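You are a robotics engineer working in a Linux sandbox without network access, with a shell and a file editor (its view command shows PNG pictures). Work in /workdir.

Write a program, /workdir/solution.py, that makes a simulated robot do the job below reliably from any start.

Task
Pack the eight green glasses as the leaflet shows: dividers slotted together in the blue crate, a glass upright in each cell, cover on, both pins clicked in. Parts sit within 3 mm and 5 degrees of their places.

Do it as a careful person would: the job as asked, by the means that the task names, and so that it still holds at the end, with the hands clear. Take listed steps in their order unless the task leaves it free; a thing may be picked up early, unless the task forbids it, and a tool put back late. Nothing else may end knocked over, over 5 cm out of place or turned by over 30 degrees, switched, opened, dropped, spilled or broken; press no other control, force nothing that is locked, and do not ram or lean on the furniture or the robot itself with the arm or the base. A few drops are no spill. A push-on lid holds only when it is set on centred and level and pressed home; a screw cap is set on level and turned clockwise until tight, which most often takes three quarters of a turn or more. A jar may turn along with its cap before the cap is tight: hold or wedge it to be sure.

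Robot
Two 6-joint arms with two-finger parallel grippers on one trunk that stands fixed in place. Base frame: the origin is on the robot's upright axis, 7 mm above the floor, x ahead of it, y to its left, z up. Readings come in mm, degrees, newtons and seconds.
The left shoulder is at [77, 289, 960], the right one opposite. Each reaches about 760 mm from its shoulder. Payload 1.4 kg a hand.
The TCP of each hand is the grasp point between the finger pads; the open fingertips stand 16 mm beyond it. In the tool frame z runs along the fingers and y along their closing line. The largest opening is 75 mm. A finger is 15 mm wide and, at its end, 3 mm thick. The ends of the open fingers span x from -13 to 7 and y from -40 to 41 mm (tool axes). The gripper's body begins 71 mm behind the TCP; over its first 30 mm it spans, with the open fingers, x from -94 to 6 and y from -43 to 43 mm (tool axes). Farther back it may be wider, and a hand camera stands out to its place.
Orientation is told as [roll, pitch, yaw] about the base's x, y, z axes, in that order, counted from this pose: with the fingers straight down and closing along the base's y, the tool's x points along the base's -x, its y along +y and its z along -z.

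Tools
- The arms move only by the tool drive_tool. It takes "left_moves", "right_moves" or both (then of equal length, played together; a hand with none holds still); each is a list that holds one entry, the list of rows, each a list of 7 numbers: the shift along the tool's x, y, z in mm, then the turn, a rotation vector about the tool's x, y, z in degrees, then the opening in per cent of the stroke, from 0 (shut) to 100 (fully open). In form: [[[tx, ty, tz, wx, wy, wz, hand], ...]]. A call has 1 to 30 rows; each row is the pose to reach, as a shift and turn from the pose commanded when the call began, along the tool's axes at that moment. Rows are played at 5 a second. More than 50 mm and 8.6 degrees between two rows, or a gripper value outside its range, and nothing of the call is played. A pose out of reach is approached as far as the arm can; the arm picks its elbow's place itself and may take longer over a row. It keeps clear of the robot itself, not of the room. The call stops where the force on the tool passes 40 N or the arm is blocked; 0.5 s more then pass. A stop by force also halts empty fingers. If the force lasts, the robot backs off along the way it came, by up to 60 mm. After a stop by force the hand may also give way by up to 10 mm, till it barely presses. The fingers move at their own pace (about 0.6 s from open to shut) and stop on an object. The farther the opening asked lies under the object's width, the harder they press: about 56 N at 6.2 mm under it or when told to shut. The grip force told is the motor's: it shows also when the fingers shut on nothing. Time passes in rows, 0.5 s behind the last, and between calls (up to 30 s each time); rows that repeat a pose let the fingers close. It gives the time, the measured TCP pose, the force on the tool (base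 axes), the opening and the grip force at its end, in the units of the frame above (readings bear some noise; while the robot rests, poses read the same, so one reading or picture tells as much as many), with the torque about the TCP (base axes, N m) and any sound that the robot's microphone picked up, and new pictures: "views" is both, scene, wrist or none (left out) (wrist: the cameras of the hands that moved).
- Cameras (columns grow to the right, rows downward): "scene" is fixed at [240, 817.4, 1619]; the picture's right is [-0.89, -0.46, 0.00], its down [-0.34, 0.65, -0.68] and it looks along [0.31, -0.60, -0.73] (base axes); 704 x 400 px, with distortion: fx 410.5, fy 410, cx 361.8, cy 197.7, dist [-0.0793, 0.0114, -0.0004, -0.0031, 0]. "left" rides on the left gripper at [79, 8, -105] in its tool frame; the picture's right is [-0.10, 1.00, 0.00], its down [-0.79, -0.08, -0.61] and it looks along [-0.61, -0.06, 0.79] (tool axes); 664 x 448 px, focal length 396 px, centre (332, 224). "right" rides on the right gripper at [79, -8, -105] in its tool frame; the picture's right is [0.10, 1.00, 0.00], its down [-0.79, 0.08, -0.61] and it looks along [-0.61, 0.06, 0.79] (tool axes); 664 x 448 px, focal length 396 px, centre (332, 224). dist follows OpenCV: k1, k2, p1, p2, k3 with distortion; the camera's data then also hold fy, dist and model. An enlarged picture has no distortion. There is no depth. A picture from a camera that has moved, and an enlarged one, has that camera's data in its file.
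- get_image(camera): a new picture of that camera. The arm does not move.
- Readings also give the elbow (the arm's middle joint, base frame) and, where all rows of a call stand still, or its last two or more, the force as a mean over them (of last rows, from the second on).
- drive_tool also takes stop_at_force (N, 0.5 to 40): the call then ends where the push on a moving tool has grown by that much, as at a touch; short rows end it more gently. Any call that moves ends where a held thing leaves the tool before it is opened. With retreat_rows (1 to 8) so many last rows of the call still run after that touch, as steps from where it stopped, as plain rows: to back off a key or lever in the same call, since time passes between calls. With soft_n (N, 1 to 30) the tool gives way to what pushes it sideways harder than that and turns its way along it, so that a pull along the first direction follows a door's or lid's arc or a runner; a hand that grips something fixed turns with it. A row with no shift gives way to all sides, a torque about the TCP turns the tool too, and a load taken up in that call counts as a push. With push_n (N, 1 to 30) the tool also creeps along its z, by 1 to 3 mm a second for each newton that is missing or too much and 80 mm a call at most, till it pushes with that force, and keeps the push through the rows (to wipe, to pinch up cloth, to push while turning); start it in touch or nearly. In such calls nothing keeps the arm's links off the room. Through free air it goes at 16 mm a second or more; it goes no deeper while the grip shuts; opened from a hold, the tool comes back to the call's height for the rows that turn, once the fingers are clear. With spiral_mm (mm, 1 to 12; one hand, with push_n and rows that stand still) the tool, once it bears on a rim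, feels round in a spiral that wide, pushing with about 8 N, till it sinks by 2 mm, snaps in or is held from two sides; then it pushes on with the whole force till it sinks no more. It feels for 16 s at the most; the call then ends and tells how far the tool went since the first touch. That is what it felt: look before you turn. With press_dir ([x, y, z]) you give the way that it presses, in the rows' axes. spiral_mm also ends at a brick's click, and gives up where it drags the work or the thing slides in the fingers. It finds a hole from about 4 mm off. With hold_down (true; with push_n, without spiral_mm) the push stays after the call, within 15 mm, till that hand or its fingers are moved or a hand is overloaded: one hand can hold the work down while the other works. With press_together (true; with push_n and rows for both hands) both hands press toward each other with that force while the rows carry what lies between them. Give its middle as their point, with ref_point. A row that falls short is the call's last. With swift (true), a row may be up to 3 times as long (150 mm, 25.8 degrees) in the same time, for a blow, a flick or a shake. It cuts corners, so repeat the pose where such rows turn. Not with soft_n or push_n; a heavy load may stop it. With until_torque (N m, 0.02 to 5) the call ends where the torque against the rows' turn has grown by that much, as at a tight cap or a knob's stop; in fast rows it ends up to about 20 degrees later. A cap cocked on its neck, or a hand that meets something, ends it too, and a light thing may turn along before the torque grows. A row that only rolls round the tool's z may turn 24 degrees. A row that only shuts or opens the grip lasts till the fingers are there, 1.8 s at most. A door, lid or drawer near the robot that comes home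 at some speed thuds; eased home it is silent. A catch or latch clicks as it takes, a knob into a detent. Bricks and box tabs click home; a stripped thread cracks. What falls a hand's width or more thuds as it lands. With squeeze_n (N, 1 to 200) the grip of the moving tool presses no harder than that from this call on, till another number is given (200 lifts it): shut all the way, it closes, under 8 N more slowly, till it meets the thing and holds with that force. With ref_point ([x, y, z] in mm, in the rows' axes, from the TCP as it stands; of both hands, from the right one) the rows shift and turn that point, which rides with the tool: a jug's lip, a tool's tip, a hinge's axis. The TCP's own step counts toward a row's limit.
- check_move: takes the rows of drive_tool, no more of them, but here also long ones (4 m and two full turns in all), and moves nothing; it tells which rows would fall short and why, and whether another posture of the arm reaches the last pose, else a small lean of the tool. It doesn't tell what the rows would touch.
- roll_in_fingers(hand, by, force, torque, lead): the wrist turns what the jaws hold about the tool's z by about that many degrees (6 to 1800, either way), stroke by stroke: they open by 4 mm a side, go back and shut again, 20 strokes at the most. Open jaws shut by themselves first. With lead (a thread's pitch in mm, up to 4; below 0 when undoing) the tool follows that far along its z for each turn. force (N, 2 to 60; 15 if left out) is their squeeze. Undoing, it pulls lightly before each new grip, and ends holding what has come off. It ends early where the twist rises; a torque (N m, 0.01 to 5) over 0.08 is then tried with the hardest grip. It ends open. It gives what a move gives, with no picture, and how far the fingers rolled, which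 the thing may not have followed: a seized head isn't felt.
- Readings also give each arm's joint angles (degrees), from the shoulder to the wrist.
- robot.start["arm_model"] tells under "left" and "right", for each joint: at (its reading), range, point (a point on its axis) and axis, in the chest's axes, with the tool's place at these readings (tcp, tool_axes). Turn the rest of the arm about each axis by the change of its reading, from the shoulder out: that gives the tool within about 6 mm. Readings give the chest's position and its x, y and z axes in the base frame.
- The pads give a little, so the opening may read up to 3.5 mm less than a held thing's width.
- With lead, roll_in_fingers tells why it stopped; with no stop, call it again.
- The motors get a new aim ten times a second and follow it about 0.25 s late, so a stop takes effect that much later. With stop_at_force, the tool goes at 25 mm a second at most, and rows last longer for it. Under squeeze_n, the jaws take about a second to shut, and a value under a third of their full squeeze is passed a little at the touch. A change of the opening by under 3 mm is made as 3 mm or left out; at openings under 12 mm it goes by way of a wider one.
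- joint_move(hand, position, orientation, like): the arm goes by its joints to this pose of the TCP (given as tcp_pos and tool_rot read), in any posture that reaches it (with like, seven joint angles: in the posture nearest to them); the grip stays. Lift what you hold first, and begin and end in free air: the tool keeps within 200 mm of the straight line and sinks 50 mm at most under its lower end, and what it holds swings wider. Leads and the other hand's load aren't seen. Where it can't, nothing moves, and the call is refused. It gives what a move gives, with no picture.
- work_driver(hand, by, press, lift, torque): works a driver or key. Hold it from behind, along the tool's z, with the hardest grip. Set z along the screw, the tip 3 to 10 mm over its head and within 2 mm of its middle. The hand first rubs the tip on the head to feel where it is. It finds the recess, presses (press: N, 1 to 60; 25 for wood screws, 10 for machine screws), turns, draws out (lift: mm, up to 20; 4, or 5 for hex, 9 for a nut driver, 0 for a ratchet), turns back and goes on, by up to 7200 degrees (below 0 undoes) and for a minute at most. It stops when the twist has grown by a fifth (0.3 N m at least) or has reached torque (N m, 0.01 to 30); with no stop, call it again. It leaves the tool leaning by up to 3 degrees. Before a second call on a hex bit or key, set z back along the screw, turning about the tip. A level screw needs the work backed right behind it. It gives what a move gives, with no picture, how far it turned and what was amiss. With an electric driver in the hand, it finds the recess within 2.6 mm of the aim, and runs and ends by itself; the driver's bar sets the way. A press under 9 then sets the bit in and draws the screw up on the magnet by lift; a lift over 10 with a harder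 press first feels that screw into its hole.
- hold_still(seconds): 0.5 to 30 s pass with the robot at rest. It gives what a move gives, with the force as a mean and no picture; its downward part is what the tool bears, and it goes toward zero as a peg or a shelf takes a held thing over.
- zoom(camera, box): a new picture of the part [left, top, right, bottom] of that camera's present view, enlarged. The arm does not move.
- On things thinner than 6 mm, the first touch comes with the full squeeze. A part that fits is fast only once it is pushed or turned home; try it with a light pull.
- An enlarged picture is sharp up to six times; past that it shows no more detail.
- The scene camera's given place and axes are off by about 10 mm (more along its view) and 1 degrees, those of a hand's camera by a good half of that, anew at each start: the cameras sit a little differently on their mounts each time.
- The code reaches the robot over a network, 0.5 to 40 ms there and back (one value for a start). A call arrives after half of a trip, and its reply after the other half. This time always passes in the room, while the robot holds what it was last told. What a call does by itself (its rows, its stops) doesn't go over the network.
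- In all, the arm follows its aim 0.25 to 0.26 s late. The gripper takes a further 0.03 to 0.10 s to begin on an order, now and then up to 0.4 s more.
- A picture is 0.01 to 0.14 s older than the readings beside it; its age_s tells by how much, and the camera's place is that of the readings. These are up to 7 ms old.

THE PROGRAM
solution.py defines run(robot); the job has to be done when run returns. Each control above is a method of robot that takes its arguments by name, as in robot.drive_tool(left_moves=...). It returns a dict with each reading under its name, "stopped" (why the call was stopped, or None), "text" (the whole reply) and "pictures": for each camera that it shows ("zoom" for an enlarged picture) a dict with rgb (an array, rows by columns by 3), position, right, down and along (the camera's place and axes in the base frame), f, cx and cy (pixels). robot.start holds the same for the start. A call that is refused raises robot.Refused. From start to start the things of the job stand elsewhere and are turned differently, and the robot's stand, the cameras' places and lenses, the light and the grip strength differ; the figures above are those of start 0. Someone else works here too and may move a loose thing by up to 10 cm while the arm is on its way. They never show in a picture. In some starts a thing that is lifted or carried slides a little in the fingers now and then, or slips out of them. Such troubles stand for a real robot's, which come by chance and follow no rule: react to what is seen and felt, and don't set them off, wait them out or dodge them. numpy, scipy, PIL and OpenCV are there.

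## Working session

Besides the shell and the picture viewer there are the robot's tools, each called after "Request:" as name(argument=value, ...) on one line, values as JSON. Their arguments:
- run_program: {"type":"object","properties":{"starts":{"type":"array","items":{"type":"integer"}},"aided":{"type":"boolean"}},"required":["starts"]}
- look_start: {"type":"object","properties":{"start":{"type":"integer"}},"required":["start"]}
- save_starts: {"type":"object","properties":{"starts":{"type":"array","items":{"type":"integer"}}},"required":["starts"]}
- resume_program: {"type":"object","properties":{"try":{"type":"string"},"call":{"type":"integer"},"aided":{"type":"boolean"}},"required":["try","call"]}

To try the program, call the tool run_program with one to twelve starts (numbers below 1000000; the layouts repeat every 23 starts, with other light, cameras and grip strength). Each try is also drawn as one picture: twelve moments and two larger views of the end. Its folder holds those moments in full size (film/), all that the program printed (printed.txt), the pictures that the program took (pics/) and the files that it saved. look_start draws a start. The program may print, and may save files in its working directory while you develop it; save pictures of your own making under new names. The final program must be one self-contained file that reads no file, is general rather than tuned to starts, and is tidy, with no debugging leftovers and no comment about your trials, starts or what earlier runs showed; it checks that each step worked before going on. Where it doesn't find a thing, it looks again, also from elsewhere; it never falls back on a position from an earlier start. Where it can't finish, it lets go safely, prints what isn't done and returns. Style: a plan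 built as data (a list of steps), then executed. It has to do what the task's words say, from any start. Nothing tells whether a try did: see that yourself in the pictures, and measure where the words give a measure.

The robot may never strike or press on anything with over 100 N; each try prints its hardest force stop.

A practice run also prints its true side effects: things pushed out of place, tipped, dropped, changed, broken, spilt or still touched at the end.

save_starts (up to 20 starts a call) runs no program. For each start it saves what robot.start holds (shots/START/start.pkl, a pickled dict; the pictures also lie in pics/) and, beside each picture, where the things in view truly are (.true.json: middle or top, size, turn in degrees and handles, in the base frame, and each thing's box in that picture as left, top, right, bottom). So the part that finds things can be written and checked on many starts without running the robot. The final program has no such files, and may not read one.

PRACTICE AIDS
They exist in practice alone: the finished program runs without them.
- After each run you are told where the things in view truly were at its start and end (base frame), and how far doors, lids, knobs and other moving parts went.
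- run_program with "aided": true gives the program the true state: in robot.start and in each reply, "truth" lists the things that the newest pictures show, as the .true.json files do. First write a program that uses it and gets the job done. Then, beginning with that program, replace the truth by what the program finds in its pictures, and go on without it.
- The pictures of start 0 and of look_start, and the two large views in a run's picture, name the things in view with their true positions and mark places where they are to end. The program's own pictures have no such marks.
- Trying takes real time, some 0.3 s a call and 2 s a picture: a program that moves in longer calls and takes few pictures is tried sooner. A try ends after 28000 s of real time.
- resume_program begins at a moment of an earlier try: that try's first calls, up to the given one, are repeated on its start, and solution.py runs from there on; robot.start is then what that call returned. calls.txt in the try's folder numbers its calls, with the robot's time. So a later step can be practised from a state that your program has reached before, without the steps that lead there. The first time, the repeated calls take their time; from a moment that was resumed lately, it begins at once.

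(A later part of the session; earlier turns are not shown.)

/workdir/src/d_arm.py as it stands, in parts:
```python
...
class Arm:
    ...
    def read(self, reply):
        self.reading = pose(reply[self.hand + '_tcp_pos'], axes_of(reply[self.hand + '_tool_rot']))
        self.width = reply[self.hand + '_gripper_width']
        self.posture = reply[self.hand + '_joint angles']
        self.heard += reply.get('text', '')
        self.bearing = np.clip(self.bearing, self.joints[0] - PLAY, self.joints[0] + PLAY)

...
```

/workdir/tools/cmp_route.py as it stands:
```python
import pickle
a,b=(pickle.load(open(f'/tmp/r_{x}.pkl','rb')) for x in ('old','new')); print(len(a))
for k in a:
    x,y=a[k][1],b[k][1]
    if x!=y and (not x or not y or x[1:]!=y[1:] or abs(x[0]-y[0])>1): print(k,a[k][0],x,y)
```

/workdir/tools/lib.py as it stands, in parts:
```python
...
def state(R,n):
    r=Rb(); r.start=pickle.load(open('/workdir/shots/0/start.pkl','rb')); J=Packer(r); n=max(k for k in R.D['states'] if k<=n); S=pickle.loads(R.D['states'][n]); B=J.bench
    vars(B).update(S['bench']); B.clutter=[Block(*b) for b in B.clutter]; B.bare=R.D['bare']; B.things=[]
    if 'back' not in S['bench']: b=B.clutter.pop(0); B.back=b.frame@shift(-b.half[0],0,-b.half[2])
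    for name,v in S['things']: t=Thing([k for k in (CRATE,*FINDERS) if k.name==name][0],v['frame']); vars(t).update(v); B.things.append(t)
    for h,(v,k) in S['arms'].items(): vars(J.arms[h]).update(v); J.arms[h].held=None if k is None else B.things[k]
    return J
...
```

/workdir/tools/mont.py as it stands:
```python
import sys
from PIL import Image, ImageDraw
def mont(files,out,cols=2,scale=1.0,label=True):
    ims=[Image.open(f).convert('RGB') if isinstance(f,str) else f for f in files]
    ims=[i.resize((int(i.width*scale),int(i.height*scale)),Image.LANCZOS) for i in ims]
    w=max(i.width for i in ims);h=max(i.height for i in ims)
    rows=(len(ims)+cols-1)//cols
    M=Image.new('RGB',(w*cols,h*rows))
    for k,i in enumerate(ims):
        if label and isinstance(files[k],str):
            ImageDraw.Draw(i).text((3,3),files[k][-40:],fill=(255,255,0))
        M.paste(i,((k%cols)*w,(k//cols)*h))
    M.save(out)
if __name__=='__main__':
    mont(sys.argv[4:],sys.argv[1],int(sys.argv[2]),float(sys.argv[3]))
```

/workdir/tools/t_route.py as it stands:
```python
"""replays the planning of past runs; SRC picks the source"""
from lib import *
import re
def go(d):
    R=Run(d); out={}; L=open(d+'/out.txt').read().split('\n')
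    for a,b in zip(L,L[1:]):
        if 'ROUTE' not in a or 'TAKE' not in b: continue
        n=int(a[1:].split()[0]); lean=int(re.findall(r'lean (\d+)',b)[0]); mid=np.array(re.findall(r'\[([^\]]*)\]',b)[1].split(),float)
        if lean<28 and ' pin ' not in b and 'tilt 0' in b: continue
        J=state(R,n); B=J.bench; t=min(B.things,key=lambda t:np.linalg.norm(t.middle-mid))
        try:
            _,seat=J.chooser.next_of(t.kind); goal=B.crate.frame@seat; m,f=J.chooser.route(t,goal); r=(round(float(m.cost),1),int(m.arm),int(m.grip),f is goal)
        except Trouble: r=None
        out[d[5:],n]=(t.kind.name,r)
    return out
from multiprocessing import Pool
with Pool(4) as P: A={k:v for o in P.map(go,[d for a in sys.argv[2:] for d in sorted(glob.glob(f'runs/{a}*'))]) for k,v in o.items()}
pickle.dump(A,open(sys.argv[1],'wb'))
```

```bash
cd /workdir && diff -r /tmp/src_old src; cat exp/dev.py; cat tools/lib.py
```

```text
diff -r /tmp/src_old/b_shapes.py src/b_shapes.py
290c290
< HAND_BODY = np.array([(x, y, -82, 15) for x in (-82, -42, 0) for y in (-32, 0, 32)]
---
> HAND_BODY = np.array([(-88, y, -70, 17) for y in (-28, 0, 28)] + [(x, y, -82, 15) for x in (-42, 0) for y in (-32, 0, 32)]
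diff -r /tmp/src_old/f_bench.py src/f_bench.py
137a138,142
>     def headroom(self, balls):
>         """How far each group of balls stays from what is fixed; where the table is not bare, a board may lie on it."""
>         ground = self.table + BOARD * (COARSE.at(self.bare, balls) < 10)
>         return np.minimum(gaps(self.fixed, balls), (balls[..., 2] - balls[..., 3] - ground).min(-1)) - 1
> 
diff -r /tmp/src_old/g_choose.py src/g_choose.py
31,32d30
<         height = min(apply(frame, kind.hull)[:, 2].min(), self.bench.table + BOARD)
<         ground = block(shift(*frame[:2, 3], height), *box(300, 300, -30, 0))
41c39
<                     + crowding(gaps([*self.bench.fixed, ground], balls_at(tools[good], HAND_BODY)) - 2))
---
>                     + crowding(self.bench.headroom(balls_at(tools[good], HAND_BODY))))
diff -r /tmp/src_old/i_hands.py src/i_hands.py
217c217
<         for count, offer in enumerate(OFFERS):
---
>         for count, offer in enumerate(OFFERS[:8] if thing.kind is GLASS else OFFERS):
231a232
>             thing.qualms = 3.0 * (np.arange(len(thing.kind.grips)) == move.grip)


# ======== development harness (not part of the final program)
import pickle, time, sys, traceback
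np.set_printoptions(precision=1,suppress=True,linewidth=220)
DEV=dict(pics=[],calls=[],truth=None,t=0.,n=0,marks=[])
def say(*a): print('[%d %.0fs p%d]'%(DEV['n'],DEV['t'],len(DEV['pics'])-1),*a,flush=True)
DROP=dict(rows=None)
def maybe_drop(robot,name,kw):
    if DROP['rows'] is None or name!='drive_tool' or not JOB.busy.held: return
    a=JOB.busy; key=a.hand+'_moves'; rows=[list(r) for r in kw[key][0]]; k=DROP['rows']
    if k>=len(rows): DROP['rows']-=len(rows); return
    DROP['rows']=None; rows=(rows+rows[-1:]*3)[:k+3]
    for r in rows[k:]: r[6]=min(100,(a.width+9)/.75)
    robot.drive_tool(**{key:[rows]}); DEV['n']+=1; r=robot.drive_tool(**{key:[[[0]*7]*3]}); say('NOTE practice drop'); return {**r,'stopped':'the held thing left the tool'}
class Rec:
    def __init__(s,robot): s.r=robot; s.start=robot.start; s.Refused=robot.Refused; DEV['truth']=robot.start.get('truth')
    def __getattr__(s,name):
        def f(**kw):
            DEV['n']+=1
            try: r=maybe_drop(s.r,name,kw) or getattr(s.r,name)(**kw)
            except s.Refused as e: say('REFUSED',name,e); raise
            DEV['t']=r.get('time_s',DEV['t'])
            if r.get('pictures'): DEV['truth']=r.get('truth')
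            DEV['calls'].append((name,kw,{k:v for k,v in r.items() if k not in('pictures','truth')}))
            extra=[l for l in r.get('text','').split('\n') if l and not l.startswith(('time_s','left_','right_','chest')) and 'joints allow' not in l and (r.get('stopped') or 'stops so far' not in l)]
            if name in('drive_tool','joint_move','hold_still') and (extra or r.get('stopped')): say('TEXT',name,r.get('stopped'),' | '.join(extra)[:300])
            return r
        return f
_picture=Arm.picture
def _pic(self,box=None):
    p=_picture(self); p.k=len(DEV['pics'])
    DEV['pics'].append(dict(cam=self.hand if box is None else 'zoom',hand=self.hand,eye=p.eye.copy(),gains=p.gains,f=p.focal,c=p.centre,clear=cv2.imencode('.png',p.clear)[1],truth=DEV['truth'],
        tool=self.tool,hold=self.hold.copy(),held=self.held and self.held.kind.name,width=self.width,n=DEV['n'],t=DEV['t']))
    return p
Arm.picture=_pic
_cal=Arm.calibrate
def _calib(self,S):
    C,m=_cal(self,S)
    if len(S)>=10 or m.max()>9: say('cal',self.hand,C[:3,3],'%.1f'%heading(C),m,self.errors if len(S)>=10 else '')
    return C,m
Arm.calibrate=_calib
def true_things(name): return [t for t in DEV['truth'] or [] if name in t['name']]
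NAMES={LONG:'long div',SHORT:'short div',COVER:'cover',GLASS:'dessert',PIN:'pin',CRATE:'blue glass',HOLDER:'holder'}
def true_in_crate(kind,near):
    c=true_things('blue glass'); T=true_things(NAMES[kind])
    if not c or not T: return None
    C=facing(pose((*c[0]['centre'][:2],c[0]['foot_top_z'][0]),turn((0,0,c[0]['yaw']))),JOB.bench.crate.frame)
    return min((np.r_[apply(inverse(C),(*t['centre'][:2],t['foot_top_z'][0]))-near,t['tilt']] for t in T),key=lambda d:np.linalg.norm(d[:3]))
_refit=refit
def refit(picture,shape,guess,*a):
    f=_refit(picture,shape,guess,*a); who=sys._getframe(1).f_code.co_name
    if who.startswith(('<','find')): return f
    say('  fit',who,'%.2f'%f.share,f.count,difference(guess,f.frame))
    e=shape(apply(inverse(f.frame),picture.eye[:3,3])); DEV.setdefault('fits',[]).append((getattr(picture,'k',None),who,Edges(*(np.float32(c) if c.ndim>1 else c for c in e))._asdict(),f.frame,guess)); return f
def traced(cls,name,before=None,after=None):
    old=getattr(cls,name)
    def new(self,*a,**k):
        if before: say(name.upper(),*before(self,*a,**k))
        r=old(self,*a,**k)
        w=after and after(self,r,*a,**k)
        if w: say(name,'->',*w)
        return r
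    setattr(cls,name,new)
def snapshot():
    B=JOB.bench; K=lambda t:B.things.index(t) if t in B.things else None
    DEV.setdefault('states',{})[DEV['n']]=pickle.dumps(dict(things=[(t.kind.name,{k:v for k,v in vars(t).items() if k not in('kind','shape')}) for t in B.things],bench={k:([tuple(b) for b in v] if k=='clutter' else v) for k,v in vars(B).items() if k not in('things','bare','fallen')},
        arms={h:({k:v for k,v in vars(a).items() if k not in('robot','held')},K(a.held)) for h,a in JOB.arms.items()},busy=JOB.busy and JOB.busy.hand)); DEV['bare']=np.float32(B.bare); return 'call %d cpu %.0f'%(DEV['n'],time.process_time())
def restore(J,D,n):
    S=pickle.loads(D['states'][n]); B=J.bench; vars(B).update(S['bench']); B.clutter=[Block(*b) for b in B.clutter]; B.bare=D['bare']; B.things=[]
    if 'back' not in S['bench']: b=B.clutter.pop(0); B.back=b.frame@shift(-b.half[0],0,-b.half[2])
    for name,v in S['things']: t=Thing([k for k in NAMES if k.name==name][0],v['frame']); vars(t).update(v); B.things.append(t)
    for h,(v,k) in S['arms'].items(): vars(J.arms[h]).update(v); J.arms[h].held=None if k is None else B.things[k]
    J.busy=S['busy'] and J.arms[S['busy']]
_init=Packer.__init__
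def _newinit(self,robot):
    global JOB
    JOB=self
    if 'RESUME' in globals():
        def apart(r):
            T=[d for d in pickle.load(open('/workdir/runs/%s/dev.pkl'%r[0],'rb'))['pics'] if d['n']<=r[1]][-1]['truth']
            return np.mean([min(np.linalg.norm(np.subtract(a['centre'],b['centre'])) for b in T) for a in robot.start['truth']])
        run_,n=min(RESUME,key=apart); print('resumed',run_,n); robot.start={**pickle.load(open('/workdir/shots/0/start.pkl','rb'))}; _init(self,robot); restore(self,pickle.load(open('/workdir/runs/%s/dev.pkl'%run_,'rb')),n); DEV['n']=n; del PLAN[:2]
    else: _init(self,robot)
Packer.__init__=_newinit
traced(Packer,'carry',lambda s,k:(k.name,len(s.bench.vacant(k)),snapshot()))
traced(Chooser,'route',lambda s,t,g:(snapshot(),))
traced(Chooser,'crate_move',lambda s:(snapshot(),[(k.name[:5],len(s.bench.of(k))) for k in FINDERS]),lambda s,r:(r and (int(r[0].arm),difference(s.bench.crate.frame,facing(r[1],s.bench.crate.frame))),))
traced(Packer,'take',lambda s,a,t,m:(a.hand,t.kind.name,t.middle,'tilt %.0f lean %.0f cost %.1f grip'%(tilt(t.frame),180-tilt(t.frame@t.kind.holds[m.twin,m.grip]),m.cost),m.grip),lambda s,r,a,t,m:('width',a.width,'lag',a.lag))
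traced(Packer,'insert',None,lambda s,r,a,seat,m:('TRUE',[true_in_crate(k,seat[:3,3]) for k,ss in SEATS.items() if any(np.allclose(x[:3,3],seat[:3,3]) for x in ss)]))
traced(Packer,'offer',None,lambda s,r,a,seat,o:(r,o,'%.1f'%s.height(a,seat)))
traced(Packer,'click_in',lambda s,p:(snapshot(),),lambda s,r,p:(s.busy.hand,'lean %.0f'%(180-tilt(s.busy.tool)),p.clicked,true_in_crate(PIN,p.seat[:3,3])))
traced(Arm,'press',None,lambda s,r,f,o=None:(f,s.tool[:3,3],DEV['calls'][-1][2].get(s.hand+'_ft_force')) if f>4 else None)
traced(Scout,'locate_crate',lambda s,a:(a.hand,),lambda s,r,a:(s.bench.crate.frame[:3,3],heading(s.bench.crate.frame)))
def held_error(s,r,a,p):
    F=inverse(s.bench.crate.frame)@a.tool@a.hold; c=true_things('blue glass'); T=true_things(NAMES[a.held.kind]); m=apply(F,a.held.kind.middle)
    if not c or not T: return ('width',a.width)
    C=facing(pose((*c[0]['centre'][:2],c[0]['foot_top_z'][0]),turn((0,0,c[0]['yaw']))),s.bench.crate.frame)
    t=min(T,key=lambda t:np.linalg.norm(apply(inverse(C),t['centre'])-m))
    return 'width',a.width,'true-est',apply(inverse(C),t['centre'])-m,'yaw %.1f tilt %s/%.1f'%(wrap(t['yaw']-c[0]['yaw']-heading(F),90),t['tilt'],tilt(F))
traced(Packer,'see_held',None,held_error)
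traced(Packer,'rock',lambda s,a,seat,o:('%.1f'%s.height(a,seat),'%.3f'%(inverse(s.bench.crate.frame)@a.tool@a.hold)[2,0]),lambda s,r,a,seat,o:(r,'%.1f'%s.height(a,seat)))
traced(Packer,'regrip',lambda s,a,m:())
traced(Packer,'set_down',lambda s,a,f:(f[:3,3],))
import builtins
def print(*a,**k):
    builtins.print(*a,**k)
    if a and isinstance(a[0],Exception) and not isinstance(a[0],Trouble): builtins.print('UNEXPECTED',traceback.format_exc())
_run=globals().get('run')
def run(robot):
    old=sys.stdout; sys.stdout=open('out.txt','w'); t=time.process_time()
    try: (globals().get('experiment') or _run)(Rec(robot))
    except Exception: traceback.print_exc(file=sys.stdout); print(traceback.format_exc().split("\n")[-2],file=old)
    finally:
        say('cpu %.0f'%(time.process_time()-t)); pickle.dump(DEV,open('dev.pkl','wb')); sys.stdout.close(); sys.stdout=old
import sys,pickle,json,glob,os,time
os.environ.setdefault('OMP_NUM_THREADS','1'); os.environ.setdefault('OPENBLAS_NUM_THREADS','1')
sys.path.insert(0,'/workdir/tools')
for _f in sorted(glob.glob(os.environ.get('SRC','/workdir/src')+'/*.py')): exec(compile(open(_f).read(),_f,'exec'))
from PIL import Image
from mont import mont
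np.set_printoptions(precision=2,suppress=True,linewidth=200)
def load(run):
    log=pickle.load(open(run+'/log.pkl','rb')); out=[]; last={}
    F={c:sorted(glob.glob(f'{run}/pics/*_{c}.png'),key=lambda f:int(os.path.basename(f).split('_')[0])) for c in ('left','right','scene','zoom')}
    for i,(name,kw,r) in enumerate(log):
        if 'left_tcp_pos' in r or 'right_tcp_pos' in r: last={**last,**r}
        for c,p in (r.get('pictures') or {}).items():
            f=F[c].pop(0) if F[c] else ''
            out.append(dict(i=i,cam=c,of=kw.get('camera',c),file=f,p=p,state=last,truth=r.get('truth')))
    return log,out
def rgb(d): return np.array(Image.open(d['file']).convert('RGB'))
def camT(p):
    U,_,V=np.linalg.svd(np.array([p['right'],p['down'],p['along']]).T); return pose(p['position'],U@V)
def draw(pic,items,z=1,box=None,clear=False,text=None):
    im=np.clip(as_float(pic),0,255).astype(np.uint8)
    if clear: im=np.where(pic.clear[...,None]>0,im,im//2+np.uint8([60,0,60]))
    l,t,r,b=box or (0,0,664,448)
    v=cv2.resize(im[t:b,l:r],None,fx=z,fy=z,interpolation=cv2.INTER_CUBIC)
    for k,(shape,T) in enumerate(items):
        e=shape(apply(inverse(T),pic.eye[:3,3])); X=apply(T,e.points)
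        for u in pic.project(X):
            x,y=((u-[l,t]+.5)*z-.5).round().astype(int)
            if 0<=x<v.shape[1] and 0<=y<v.shape[0]: v[y:y+2,x:x+2]=(255,0,255) if e.cue[0]!=RED else (0,255,255)
    if text: cv2.putText(v,text,(4,14),0,.5,(255,255,0),1)
    return Image.fromarray(v)
def drawfit(pic,shape,T,size=(664,448),reach=2.5,text=None,pad=12):
    e=shape(apply(inverse(T),pic.eye[:3,3]));X=apply(T,e.points);vis=pic.sees(X);U=pic.project(X)[vis]
    if not len(U): U=pic.project(X)
    lo=np.maximum(U.min(0)-pad,0);hi=np.minimum(U.max(0)+pad,[664,448]);z=min(np.array(size)/np.maximum(hi-lo,10))
    v=cv2.warpAffine(np.clip(as_float(pic),0,255).astype(np.uint8),np.array([[z,0,-lo[0]*z],[0,z,-lo[1]*z]]),size,flags=cv2.INTER_CUBIC)
    s=seek_edges(pic,shape,T,reach);good=set()
    if s: er,_=misfit(pic,T,*s[:3]);good={tuple(x) for x in s[0][abs(er)<.4*reach]}
    for u,x in zip(U,e.points[vis]):
        a,b=((u-lo)*z).round().astype(int);v[max(b-1,0):b+1,max(a-1,0):a+1]=(0,255,0) if tuple(x) in good else (255,0,255)
    if text: cv2.putText(v,text,(4,14),0,.45,(255,255,0),1)
    return Image.fromarray(v)
class Run:
    def __init__(s,run):
        s.run=run if '/' in run else sorted(glob.glob(f'runs/*_start{run}'))[-1]; s.D=pickle.load(open(s.run+'/dev.pkl','rb')); s.P=s.D['pics']
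        F={c:sorted(glob.glob(f'{s.run}/pics/*_{c}.png'),key=lambda f:int(os.path.basename(f).split('_')[0])) for c in ('left','right','zoom')}
        for c in F:
            mine=[d for d in s.P if d['cam']==c]
            fs=F[c][len(F[c])-len(mine):] if len(F[c])>=len(mine) else F[c][(c!='zoom'):]
            for d,f in zip(mine,fs): d['file']=f
    def pic(s,k):
        d=s.P[k]; p=Picture(dict(rgb=rgb(d),f=d['f'],cx=d['c'][0]+.5,cy=d['c'][1]+.5),d['eye'],d['gains']); p.clear=cv2.imdecode(d['clear'],0); p.d=d; p.k=k; return p
    def marks(s,n): return [(s.pic(k),T) for m,k,T in s.D['marks'] if m==n]
def plane(p,T,o,a,b,ra,rb,z,step=5):
    A,Bv=np.meshgrid(np.arange(*ra,1/z),np.arange(rb[1],rb[0],-1/z)); X=np.array(o)+A[...,None]*np.array(a)+Bv[...,None]*np.array(b)
    v=np.clip(sample(as_float(p),p.project(apply(T,X)),cv2.INTER_CUBIC),0,255).astype(np.uint8)
    for x in range(-(-int(ra[0])//step)*step,int(ra[1]),step):
        i=int(round((x-ra[0])*z))
        if x%(2*step)==0: cv2.putText(v,str(x),(i-10,10),0,.35,(0,255,255),1)
        for y in range(-(-int(rb[0])//step)*step,int(rb[1]),step):
            j=int(round((rb[1]-y)*z)); v[j:j+2,i:i+2]=(255,0,255)
            if y%(2*step)==0: cv2.putText(v,str(y),(0,j+4),0,.35,(0,255,255),1)
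    return Image.fromarray(v)
def mapview(B,pics,extra=()):
    G=FINE; acc=np.zeros(G.xy.shape[:2]+(3,)); w=np.zeros(G.xy.shape[:2])
    for p in pics:
        for c in range(3): f,s=G.flatten(p,as_float(p)[...,c],B.table); acc[...,c]+=f
        w+=s
    im=np.ascontiguousarray(np.clip(acc/np.maximum(w,1e-3)[...,None],0,255).astype(np.uint8))
    cs,_=cv2.findContours(cv2.resize((B.bare>0).astype(np.uint8),im.shape[1::-1]),cv2.RETR_LIST,cv2.CHAIN_APPROX_NONE); cv2.drawContours(im,cs,-1,(0,255,0),1)
    for col,bl in (((255,0,255),B.clutter),((255,255,0),B.blocks()),((255,0,0),extra)):
        for f,h,*_ in bl:
            P=(apply(f,corners(-h,h))[:,:2]-G.corner)/G.cell; cv2.polylines(im,[cv2.convexHull(P[:,::-1].round().astype(np.int32))],True,col,1)
    return Image.fromarray(im[::-1,::-1][40:,100:-130])
class Rb: pass
def state(R,n):
    r=Rb(); r.start=pickle.load(open('/workdir/shots/0/start.pkl','rb')); J=Packer(r); n=max(k for k in R.D['states'] if k<=n); S=pickle.loads(R.D['states'][n]); B=J.bench
    vars(B).update(S['bench']); B.clutter=[Block(*b) for b in B.clutter]; B.bare=R.D['bare']; B.things=[]
    if 'back' not in S['bench']: b=B.clutter.pop(0); B.back=b.frame@shift(-b.half[0],0,-b.half[2])
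    for name,v in S['things']: t=Thing([k for k in (CRATE,*FINDERS) if k.name==name][0],v['frame']); vars(t).update(v); B.things.append(t)
    for h,(v,k) in S['arms'].items(): vars(J.arms[h]).update(v); J.arms[h].held=None if k is None else B.things[k]
    return J
def track(R,name):
    last=None
    for k,d in enumerate(R.P):
        now=[(t['centre'],t['yaw'],t['tilt']) for t in d['truth'] or [] if name in t['name']]
        if now and (last is None or any(min(np.linalg.norm(np.subtract(a[0],b[0])) for b in last)>2.5 for a in now)): print('p%d c%d'%(k,d['n']),now); last=now
def gshape(th,patch=None):
    def f(eye):
        if eye[2] - GLASS_HEIGHT < th * math.hypot(eye[0], eye[1]):
            return (patch or GLASS_PATCH)(eye)
        through = GLASS_FLOOR.points + (eye - GLASS_FLOOR.points) * (GLASS_HEIGHT - 10.5) / max(eye[2] - 10.5, 1)
        outer = ((GLASS_FOOT.points - eye) * GLASS_FOOT.side).sum(1) > 0.06 * eye[2]
        return join([GLASS_RIM, keep(GLASS_FLOOR, np.hypot(through[:, 0], through[:, 1]) < 20),
                 keep(GLASS_FOOT, outer == (eye[2] > 0))] + limbs((4, 22), (58, 24.3), eye, ANY, 6))
    return f
FR=(1.5,0.6,1.5,1.8,2,1.8)
```

```bash
cd /workdir && python3 - <<'E'
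s=open('tools/t_route.py').read()
s=s.replace("J=state(R,n); B=J.bench; t=","J=state(R,n); B=J.bench\n        for q in B.things: q.qualms=0.\n        t=")
open('tools/t_route.py','w').write(s)
E
(SRC=/tmp/src_old python3 tools/t_route.py /tmp/r_old.pkl 049 052; python3 tools/t_route.py /tmp/r_new.pkl 049 052; python3 tools/cmp_route.py) 2>&1 | tail -60
```

```text
182
('049_start101', 593) pin (5.0, 0, 18, True) (5.8, 0, 19, True)
('049_start101', 641) pin (2.7, 1, 8, False) (5.4, 1, 35, False)
('049_start102', 617) pin (4.1, 1, 4, False) (4.2, 1, 18, False)
('049_start103', 753) pin (4.3, 0, 18, True) (4.5, 0, 19, True)
('049_start105', 630) pin (0.6, 1, 13, False) (1.0, 1, 12, False)
('049_start105', 704) pin (6.6, 0, 19, True) (6.9, 0, 2, True)
('049_start107', 710) pin (4.9, 1, 34, False) (3.8, 1, 17, False)
('049_start108', 713) pin (5.5, 1, 16, True) (1.2, 1, 12, False)
('049_start110', 609) glass (3.5, 1, 24, False) (7.4, 1, 24, True)
('049_start111', 639) pin (4.2, 1, 4, True) (4.4, 1, 5, True)
('052_start113', 745) pin (6.4, 0, 4, True) (7.0, 0, 5, True)
('052_start114', 445) glass (3.3, 1, 24, False) (7.7, 1, 24, True)
('052_start114', 565) pin (4.1, 1, 4, True) (0.6, 1, 10, False)
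('052_start115', 614) pin (1.2, 1, 11, False) (2.6, 1, 7, False)
('052_start115', 636) pin (4.3, 0, 16, True) (6.0, 0, 15, True)
('052_start116', 579) pin (3.8, 1, 1, True) (4.0, 1, 2, True)
('052_start116', 662) pin (5.3, 0, 5, True) (6.1, 0, 15, True)
('052_start119', 648) pin (1.1, 0, 11, False) (0.4, 1, 10, False)
('052_start119', 674) pin (6.7, 0, 4, True) (9.1, 0, 5, True)
('052_start119', 684) pin (6.7, 0, 4, True) (0.8, 0, 9, False)
('052_start119', 695) pin (6.6, 0, 4, True) (7.5, 0, 5, True)
```

```bash
cd /workdir && cat src/_head.py src/i_hands.py src/j_run.py
```

```text
"""Packs eight glasses: dividers into the crate, a glass into each cell, cover on, both pins in."""
import contextlib
import copy
import itertools
import math
from collections import namedtuple
from dataclasses import dataclass
from functools import lru_cache

import cv2
import numpy as np
from scipy import ndimage
from scipy.optimize import linear_sum_assignment
from scipy.spatial.transform import Rotation

# ---------------------------------------------------------------- handling

# Where a thing is offered to its seat, one after the other: along the fingers' plane, across it, and turned.
OFFERS = [(0, 0, 0)] * 2 + [sign * np.array(offset) for offset in
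                            [(2.5, 0, 0), (0, 2, 0), (2, 2, 0), (2, -2, 0), (5, 0, 0), (0, 0, 0.8), (0, 4.5, 0), (8, 0, 0)]
                            for sign in (0, -1, 1)]
PUSHES = (4, 8, 12, 15, 18, 21, 24, 27, 30, 33, 35)  # N on a pin
SLIDES = [shift(x, 0, z) @ spin(y=pitch) for x, z, pitch in
          [(4, 0, 0), (-4, 0, 0), (8, 0, 0), (-8, 0, 0), (0, 4, 0), (0, 8, 0), (0, -4, 0), (0, 0, 5), (0, 0, -5),
           (0, 0, 10), (0, 0, -10), (0, 4, 5), (0, 4, -5)]]
SWINGS = [spin(y=sign * pitch) for pitch in (16, 23, 32) for sign in (1, -1)]  # a round thing is held at two points only


def raised(tool, height):
    return shift(z=height) @ tool


def backed_off(tool, distance):
    """The pose from which open fingers go straight down over what they are to grip."""
    return pose(distance * unit(UP - tool[2, 1] * tool[:3, 1])) @ tool


def clicked(arm):
    return 'snap' in arm.heard or 'click' in arm.heard


def skidded(arm, goal):
    return np.hypot(*arm.misses(goal).mean(0)[:2]) > 8


class Packer(Scout):
    """Takes things, carries them and puts them into their seats."""

    def __init__(self, robot):
        super().__init__(robot)
        self.chooser = Chooser(self.bench, list(self.arms.values()))

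    def see_held(self, arm, picture):
        """Measures how the thing sits in the fingers."""
        kind = arm.held.kind
        if not arm.holding:
            raise Trouble(f'the {kind.name} has slipped out of the hand')
        shape = self.bench.crate_shape() if kind is CRATE else kind.shape
        found = refit(picture, placed(shape, arm.grasp), arm.tool, 2.5, (1.5, 0.6, 1.5, 1.8, 2, 1.8),
                      SLIDES + SWINGS if kind.round else SLIDES, 0.2)
        if found.share > kind.shares[0] and found.count > 11:
            arm.hold = inverse(arm.tool) @ found.frame @ arm.grasp
            if found.share > kind.shares[1]:
                arm.grasp = arm.hold

    def opening(self, tool, thing, width):
        """An opening that leaves the fingers as much room outside as inside."""
        gap = gaps(self.bench.blocks([thing]), balls_at(tool[None], gripper_balls(width + SPARE)))[0]
        return width + np.clip(SPARE / 2 + gap, 5, 14)

    def take(self, arm, thing, move):
        """Brings the open fingers down over a thing and grips it."""
        def see_grip(look):
            if not self.see_thing(look, thing, 2.5, 0.3):
                raise Trouble(f'the {kind.name} is not between the fingers')
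            return thing.frame @ hold

        kind = thing.kind
        hold, width = kind.holds[move.twin, move.grip], kind.widths[move.grip]
        opening, arm.opening = self.opening(thing.frame @ hold, thing, width), STROKE
        thing.shun(hold)  # until it has worked
        picture = self.bench.peek(arm, backed_off(thing.frame @ hold, 55), thing.hull, kind.aside)
        if not self.see_thing(picture, thing, *((6, 0.55) if thing.looks < 2 else (3, 0.3))):
            raise Trouble(f'the {kind.name} is not where it was')
        arm.opening = opening
        self.bench.travel(arm, backed_off(thing.frame @ hold, 45))
        arm.settle(backed_off(thing.frame @ hold, 30), (opening - width) / 6)
        arm.slide(thing.frame @ hold, 9)
        if np.linalg.norm(difference(arm.tool, thing.frame @ hold)[:3]) > 9:
            raise Trouble(f'the hand does not get down to the {kind.name}')
        arm.home_in(see_grip, 1.2)
        self.close_on(arm, thing, move)
        thing.qualms, thing.looks = 0.0, 0

    def close_on(self, arm, thing, move):
        """Grips the thing that is between the open fingers."""
        kind, before = thing.kind, arm.tool
        grip, width = kind.grips[move.grip], kind.widths[move.grip]
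        for squeeze in (6, 200) if kind.round else (200,):
            arm.grip(0, squeeze_n=squeeze)
            if not max(0.45 * width, width - 4.8) < arm.width < 1.04 * width + 0.9:
                raise Trouble(f'the fingers missed the {kind.name}')
        slip = difference(inverse(grip), inverse(before) @ thing.frame @ kind.twins[move.twin])
        arm.grasp = arm.hold = inverse(grip) @ nudge(slip * [1, 0, 1, 0, 1, 0])
        arm.held, thing.frame, thing.seat = thing, before @ arm.hold, None
        for part in self.bench.packed if kind is CRATE else ():
            part.seat = kind.twins[move.twin] @ part.seat
        self.bench.vacate(thing)

    def lift(self, arm):
        arm.slide(raised(arm.tool, arm.held.kind.lift), 16)
        self.see_held(arm, arm.picture())

    def regrip(self, arm, move):
        """Stands the held divider beside its rack and grips it anew: edge-on, a slide in the fingers hardly shows."""
        def see_grip(look):  # it may lean on a finger, so the hand follows it only along its length
            seen = refit(look, thing.kind.shape, thing.frame, 5, (4, 1, 0.3, 5, 0.1, 1), SLIDES[:4])
            thing.frame = thing.frame @ shift(difference(thing.frame, seen.frame)[0])
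            return thing.frame @ grip

        thing = arm.held
        grip = thing.kind.grips[move.grip]
        frames = np.array([levelled(thing.frame) @ shift(y=y) for y in (-14, 14)])
        frame = frames[gaps(self.bench.blocks([thing]), balls_at(frames @ grip, gripper_balls(12))).argmax()]
        arm.slide(raised(arm.tool, 35))
        self.bench.travel(arm, raised(frame @ grip, thing.kind.lift + 20))
        arm.settle(raised(frame @ grip, 45), 1.5)
        arm.slide(raised(frame @ grip, 5), 6)
        arm.held, rack, thing.frame = None, thing.frame, frame
        arm.grip(9)
        arm.slide(frame @ grip)
        arm.home_in(see_grip, 2.5)
        self.close_on(arm, thing, move._replace(twin=0))
        self.lift(arm)
        thing.frame = rack

    def let_go(self, arm):
        thing = arm.held
        thing.frame, arm.held = arm.tool @ arm.hold, None
        self.bench.set_crate(self.bench.crate.frame)
        arm.press(0)
        arm.grip(self.opening(arm.tool, thing, arm.width + 1.5))
        arm.slide(backed_off(arm.tool, 50), 16)

    def set_down(self, arm, frame):
        kind = arm.held.kind
        self.bench.travel(arm, raised(frame @ inverse(arm.hold), kind.lift))
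        self.see_held(arm, arm.picture())
        arm.settle(raised(frame @ inverse(arm.hold), 20), 1.2, 16)
        arm.slide(raised(frame @ inverse(arm.hold), -6), 5)
        arm.press(2)
        self.let_go(arm)

    def over(self, arm, seat, height, offer=(0, 0, 0)):
        """The tool's pose when what it holds is so high over that seat."""
        frame = self.bench.crate.frame @ shift(z=height) @ seat
        return frame @ shift(*offer[:2]) @ spin(z=offer[2]) @ inverse(arm.hold)

    def height(self, arm, seat):
        """How high the held thing is over its seat."""
        return (inverse(self.bench.crate.frame @ seat) @ arm.tool @ arm.hold)[2, 3]

    def approach(self, arm, seat):
        """Takes the held thing high over its seat, making sure of the crate on the way."""
        kind, crate = arm.held.kind, self.bench.crate
        for _ in range(2):
            picture = self.bench.peek(arm, self.over(arm, seat, kind.lift), apply(crate.frame, CRATE_POINTS))
            self.see_held(arm, picture)
            if self.see_crate(arm, picture, *((0.8, 0.25) if kind is COVER else (7, 0.55))):
                break
            self.locate_crate(self.use(HANDS[arm.hand == 'left']) if kind is COVER else arm)
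            self.use(arm.hand)
        self.bench.travel(arm, self.over(arm, seat, kind.lift))
        arm.settle(self.over(arm, seat, kind.lift - 10), 2.5)

    def align(self, arm, seat, height, offer, within):
        """Sees the held thing and the crate in one picture, and brings the thing to that height over its seat."""
        def see_both(picture):
            self.see_held(arm, picture)
            if arm.held.kind is not COVER and not self.see_crate(arm, picture, 2, 0.4) and height > 1:
                raise Trouble('the crate is not where it was')
            return self.over(arm, seat, height, offer)

        arm.home_in(see_both, within)

    def lower(self, arm, seat, height, offer):
        """Lowers the held thing gently to that height over its seat; tells whether it got there."""
        for _ in range(2):  # a stretched arm trails far behind at first
            arm.slide(self.over(arm, seat, height, offer), 7)
            if self.height(arm, seat) < height + 8:
                return True
        return False

    def rock(self, arm, seat, offer):
        """Rocks a divider that has turned in the fingers and jams between the crate's walls; tells whether it sank."""
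        hold = arm.hold
        heights = -arm.misses(self.over(arm, seat, 0, offer))[:, 2]
        if heights.max() > 35 or np.ptp(heights) > 5:  # it rests on the rim
            return False
        for pitch in (-3, 3, -6, 0):
            arm.hold = hold @ spin(y=pitch * np.sign(inverse(hold)[0, 3]))
            arm.slide(self.over(arm, seat, 0, offer), 7)
            if self.height(arm, seat) < 10:
                return True
        return False

    def offer(self, arm, seat, offer):
        """Lowers the held thing gently into the mouth of its seat; tells whether it went in."""
        kind = arm.held.kind
        for height in (kind.entry + 6, kind.entry - 14, 10)[:3 if kind.entry > 20 else 1]:
            if not (self.lower(arm, seat, height, offer) or kind in (LONG, SHORT) and self.rock(arm, seat, offer)):
                return False
            if height > kind.entry:
                self.align(arm, seat, kind.entry + 4, offer, 1.5 if kind is GLASS else 0.8)
        if kind is GLASS:  # nothing guides it to the middle of its cell
            self.align(arm, seat, 0.7, (0.9, 0, 0), 0.6)
        elif kind is PIN:  # pressed this far, it stands firmly enough for the last push
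            arm.slide(self.over(arm, seat, 0, offer), 7)
            for force in PUSHES[:3]:
                arm.press(force, self.over(arm, seat, 0, offer))
                if skidded(arm, self.over(arm, seat, 0, offer)) and not clicked(arm):
                    return False
        else:
            arm.slide(self.over(arm, seat, -3, offer), 7)
            arm.press(4)
        return self.height(arm, seat) < {GLASS: 7, COVER: 3, PIN: 6}.get(kind, 14) or clicked(arm)

    def insert(self, arm, seat, move):
        """Offers the held thing to its seat till it goes in, and leaves it there."""
        thing, arm.heard, in_place = arm.held, '', False
        for count, offer in enumerate(OFFERS[:8] if thing.kind is GLASS else OFFERS):
            try:
                if count > 1 and not any(offer) and thing.kind in (LONG, SHORT) and not self.bench.strays(thing.kind):
                    self.regrip(arm, move)
                if not (any(offer) and in_place):
                    self.approach(arm, seat)
                if self.offer(arm, seat, offer):
                    break
                in_place = True
            except Trouble:
                in_place = False
                if not arm.holding:
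                    raise
            arm.slide(raised(arm.tool, max(thing.kind.entry + 8 - self.height(arm, seat), 8)))
        else:
            thing.qualms = 3.0 * (np.arange(len(thing.kind.grips)) == move.grip)
            raise Trouble(f'the {thing.kind.name} does not go into its seat')
        self.leave_in(arm, seat)

    def leave_in(self, arm, seat):
        """Lets go of a thing in its seat and checks how it sits."""
        thing = arm.held
        self.let_go(arm)
        thing.seat, thing.clicked = seat, clicked(arm)
        self.bench.set_crate(self.bench.crate.frame)
        self.confirm(arm, thing)

    def ease_cover_down(self):
        """Wiggles a cover that is pinned at one end and has sprung onto the crate's rim at the other."""
        self.search(COVER)
        cover, seat = self.chooser.next_of(COVER)
        move, _ = self.chooser.route(cover, cover.frame)
        arm = self.use(HANDS[move.arm])
        self.take(arm, cover, move)
        seat = facing(seat, inverse(self.bench.crate.frame) @ cover.frame)
        with contextlib.suppress(Trouble):
            for x, y, _ in [*ring([(0, 5)]), (0, 0, 0)]:
                arm.slide(self.over(arm, seat, -2, (x, y, 0)), 4)
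        self.leave_in(arm, seat)

    def click_in(self, pin):
        """Presses with the shut fingertips on the head of a pin that stands in its hole, till it clicks."""
        def see_head(look):
            if not self.see_crate(arm, look, 2, 0.3):
                raise Trouble('the crate is not where it was')
            return raised(pose(askew) @ pin.frame @ touch, 13)

        bench = self.bench
        which, touch = self.chooser.push(pin)
        arm = self.use(HANDS[which])
        arm.opening = STROKE
        picture = bench.peek(arm, raised(pin.frame @ touch, 45), np.r_[pin.hull, apply(bench.crate.frame, CRATE_POINTS)])
        if not self.see_crate(arm, picture, 7):
            picture = self.locate_crate(arm)
        askew = (self.confirm(arm, pin, picture) - pin.frame)[:3] @ [0, 0, PIN_LENGTH, 1] * [1, 1, 0]
        askew -= np.clip(askew, -1.5, 1.5)
        arm.opening, arm.heard = 0, ''
        bench.travel(arm, raised(pose(askew) @ pin.frame @ touch, 30))
        arm.slide(raised(pose(askew) @ pin.frame @ touch, 16))
        arm.home_in(see_head, 0.8)
        arm.slide(pose(askew) @ pin.frame @ touch, 5)
        with contextlib.suppress(Trouble):  # as the pin snaps home, the hand may be stopped
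            for force in PUSHES:
                arm.press(force, pin.frame @ touch)
                if clicked(arm) or force > 8 and skidded(arm, pin.frame @ touch):
                    break
            arm.press(4)
        pin.clicked = clicked(arm)
        arm.slide(raised(arm.tool, 40))

    def rake(self, arm, glass):
        """Rolls a glass that lies too far off to be gripped toward the arm, under the shut fingers."""
        x, y, _ = glass.middle - ARM_FOOT[arm.hand]
        top = pose(glass.middle + UP * GLASS_RADIUS) @ spin(z=math.degrees(math.atan2(y, x)))
        slant = grips([(0, 0)], [72])[0] @ spin(z=70)
        overlap = max((reach for reach in range(8, 22, 2) if arm.reach(top @ shift(reach - 15) @ slant)[1] > 3), default=0)
        if not overlap:
            raise Trouble('a glass has rolled out of reach')
        arm.opening = 0
        self.bench.travel(arm, top @ shift(-50, 0, 35) @ slant)
        arm.settle(top @ shift(overlap - 15, 0, 18) @ slant, 2)
        arm.slide(top @ shift(overlap - 15, 0, -2) @ slant, 5)
        arm.slide(top @ shift(-40, 0, 0) @ slant, 10)
        arm.slide(top @ shift(-60, 0, 50) @ slant)
        self.bench.lose(glass, glass.frame)

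    def carry(self, kind):
        """Brings one thing of this kind into a seat, if need be by way of stopovers at which it is gripped anew."""
        bench = self.bench
        thing, seat = self.chooser.next_of(kind)
        for _ in range(4):
            goal = bench.crate.frame @ seat
            if thing.seat is None and not self.inspect(self.use(self.chooser.likely_hand(thing, goal)), thing):
                break
            if kind is GLASS and tilt(thing.frame) > 45 and self.chooser.strains(kind, thing.frame).min() >= NEVER:
                self.rake(self.busy, thing)
                break
            move, frame = self.chooser.route(thing, goal)
            arm = self.use(HANDS[move.arm])
            if kind is COVER:  # it will veil the crate, so that is measured beforehand
                tool = raised(goal @ kind.holds[move.goal_twin, move.grip], kind.lift)
                if not self.see_crate(arm, bench.peek(arm, tool, apply(bench.crate.frame, CRATE_POINTS)), 7):
                    self.locate_crate(arm)
                    break
            self.take(arm, thing, move)
            self.lift(arm)
            if frame is goal:
                self.insert(arm, seat @ kind.twins[move.goal_twin], move)
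                break
            self.set_down(arm, frame @ kind.twins[move.goal_twin])

    def move_crate(self):
        """Moves the crate, while it is still light, to where it is easier to pack; tells whether that was needed."""
        bench = self.bench
        better = not any(thing.kind is GLASS for thing in bench.packed) and self.chooser.crate_move()
        if better:
            move, frame = better
            arm = self.use(HANDS[move.arm])
            before = bench.crate.frame
            self.locate_crate(arm)
            if np.linalg.norm(difference(before, bench.crate.frame)) < 8:
                self.take(arm, bench.crate, move)
                self.lift(arm)
                self.set_down(arm, frame @ CRATE.twins[move.goal_twin])
                self.locate_crate(arm)
        return bool(better)

    def fill(self, kind):
        """One more step toward having a thing in each seat of its kind; tells whether all are seen to be there."""
        bench = self.bench
        proud = [pin for pin in bench.packed if pin.kind is PIN and not pin.clicked]
        if kind is PIN and bench.vacant(COVER):
            self.ease_cover_down()
        elif proud:
            self.click_in(proud[0])
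            self.confirm(self.busy, *bench.of(COVER))
        elif bench.vacant(kind):
            self.search(kind)
            if not self.move_crate():
                self.carry(kind)
        else:
            picture = self.locate_crate(self.busy)
            for thing in bench.of(kind) if kind.round else ():
                self.confirm(self.busy, thing, picture)
            return not bench.vacant(kind)
        return False

    def recover(self):
        """Frees the working hand after a mishap: what it still holds goes back to where it was taken from."""
        arm = self.busy
        if arm is None:
            return
        if not arm.holding:
            if arm.held:
                self.bench.lose(arm.held, arm.tool @ arm.hold)
                self.robot.hold_still(seconds=4)
            arm.held = None
            arm.grip(min(max(arm.width + 6, 12), STROKE))
        if arm.tool[2, 3] < self.bench.table + 150:
            arm.slide(raised(arm.tool, 45))
        if arm.held:
            self.set_down(arm, arm.held.frame)

    def clear_hands(self):
        if self.busy and self.busy.held:
            self.recover()
        for arm in self.arms.values():
            self.rest(arm)
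        return True


# ---------------------------------------------------------------- the plan
# Each step is repeated until it tells that it is done.

PLAN = [
    ('calibrate the arms', Packer.get_ready),
    ('find the parts', Packer.survey),
    ('slot the long divider into the crate', Packer.fill, LONG),
    ('slot the short dividers onto it', Packer.fill, SHORT),
    ('stand a glass in each cell', Packer.fill, GLASS),
    ('put the cover on', Packer.fill, COVER),
    ('click both pins in', Packer.fill, PIN),
    ('take the hands away', Packer.clear_hands),
]


def perform(packer, action, *arguments):
    """Tells whether the step got done."""
    mishaps = 0
    for _ in range(36):
        try:
            if mishaps:
                packer.recover()
            if action(packer, *arguments):
                return True
            mishaps = 0
        except Exception as trouble:  # whatever it is, the hand is freed and the step is tried again
            print(trouble)
            mishaps += 1
            if mishaps == 6:
                break
    return False


def run(robot):
    packer = Packer(robot)
    for number, (_, *step) in enumerate(PLAN):
        if not perform(packer, *step):
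            perform(packer, Packer.clear_hands)
            print('Not done:', '; '.join(name for name, *_ in PLAN[number:]))
            return
```

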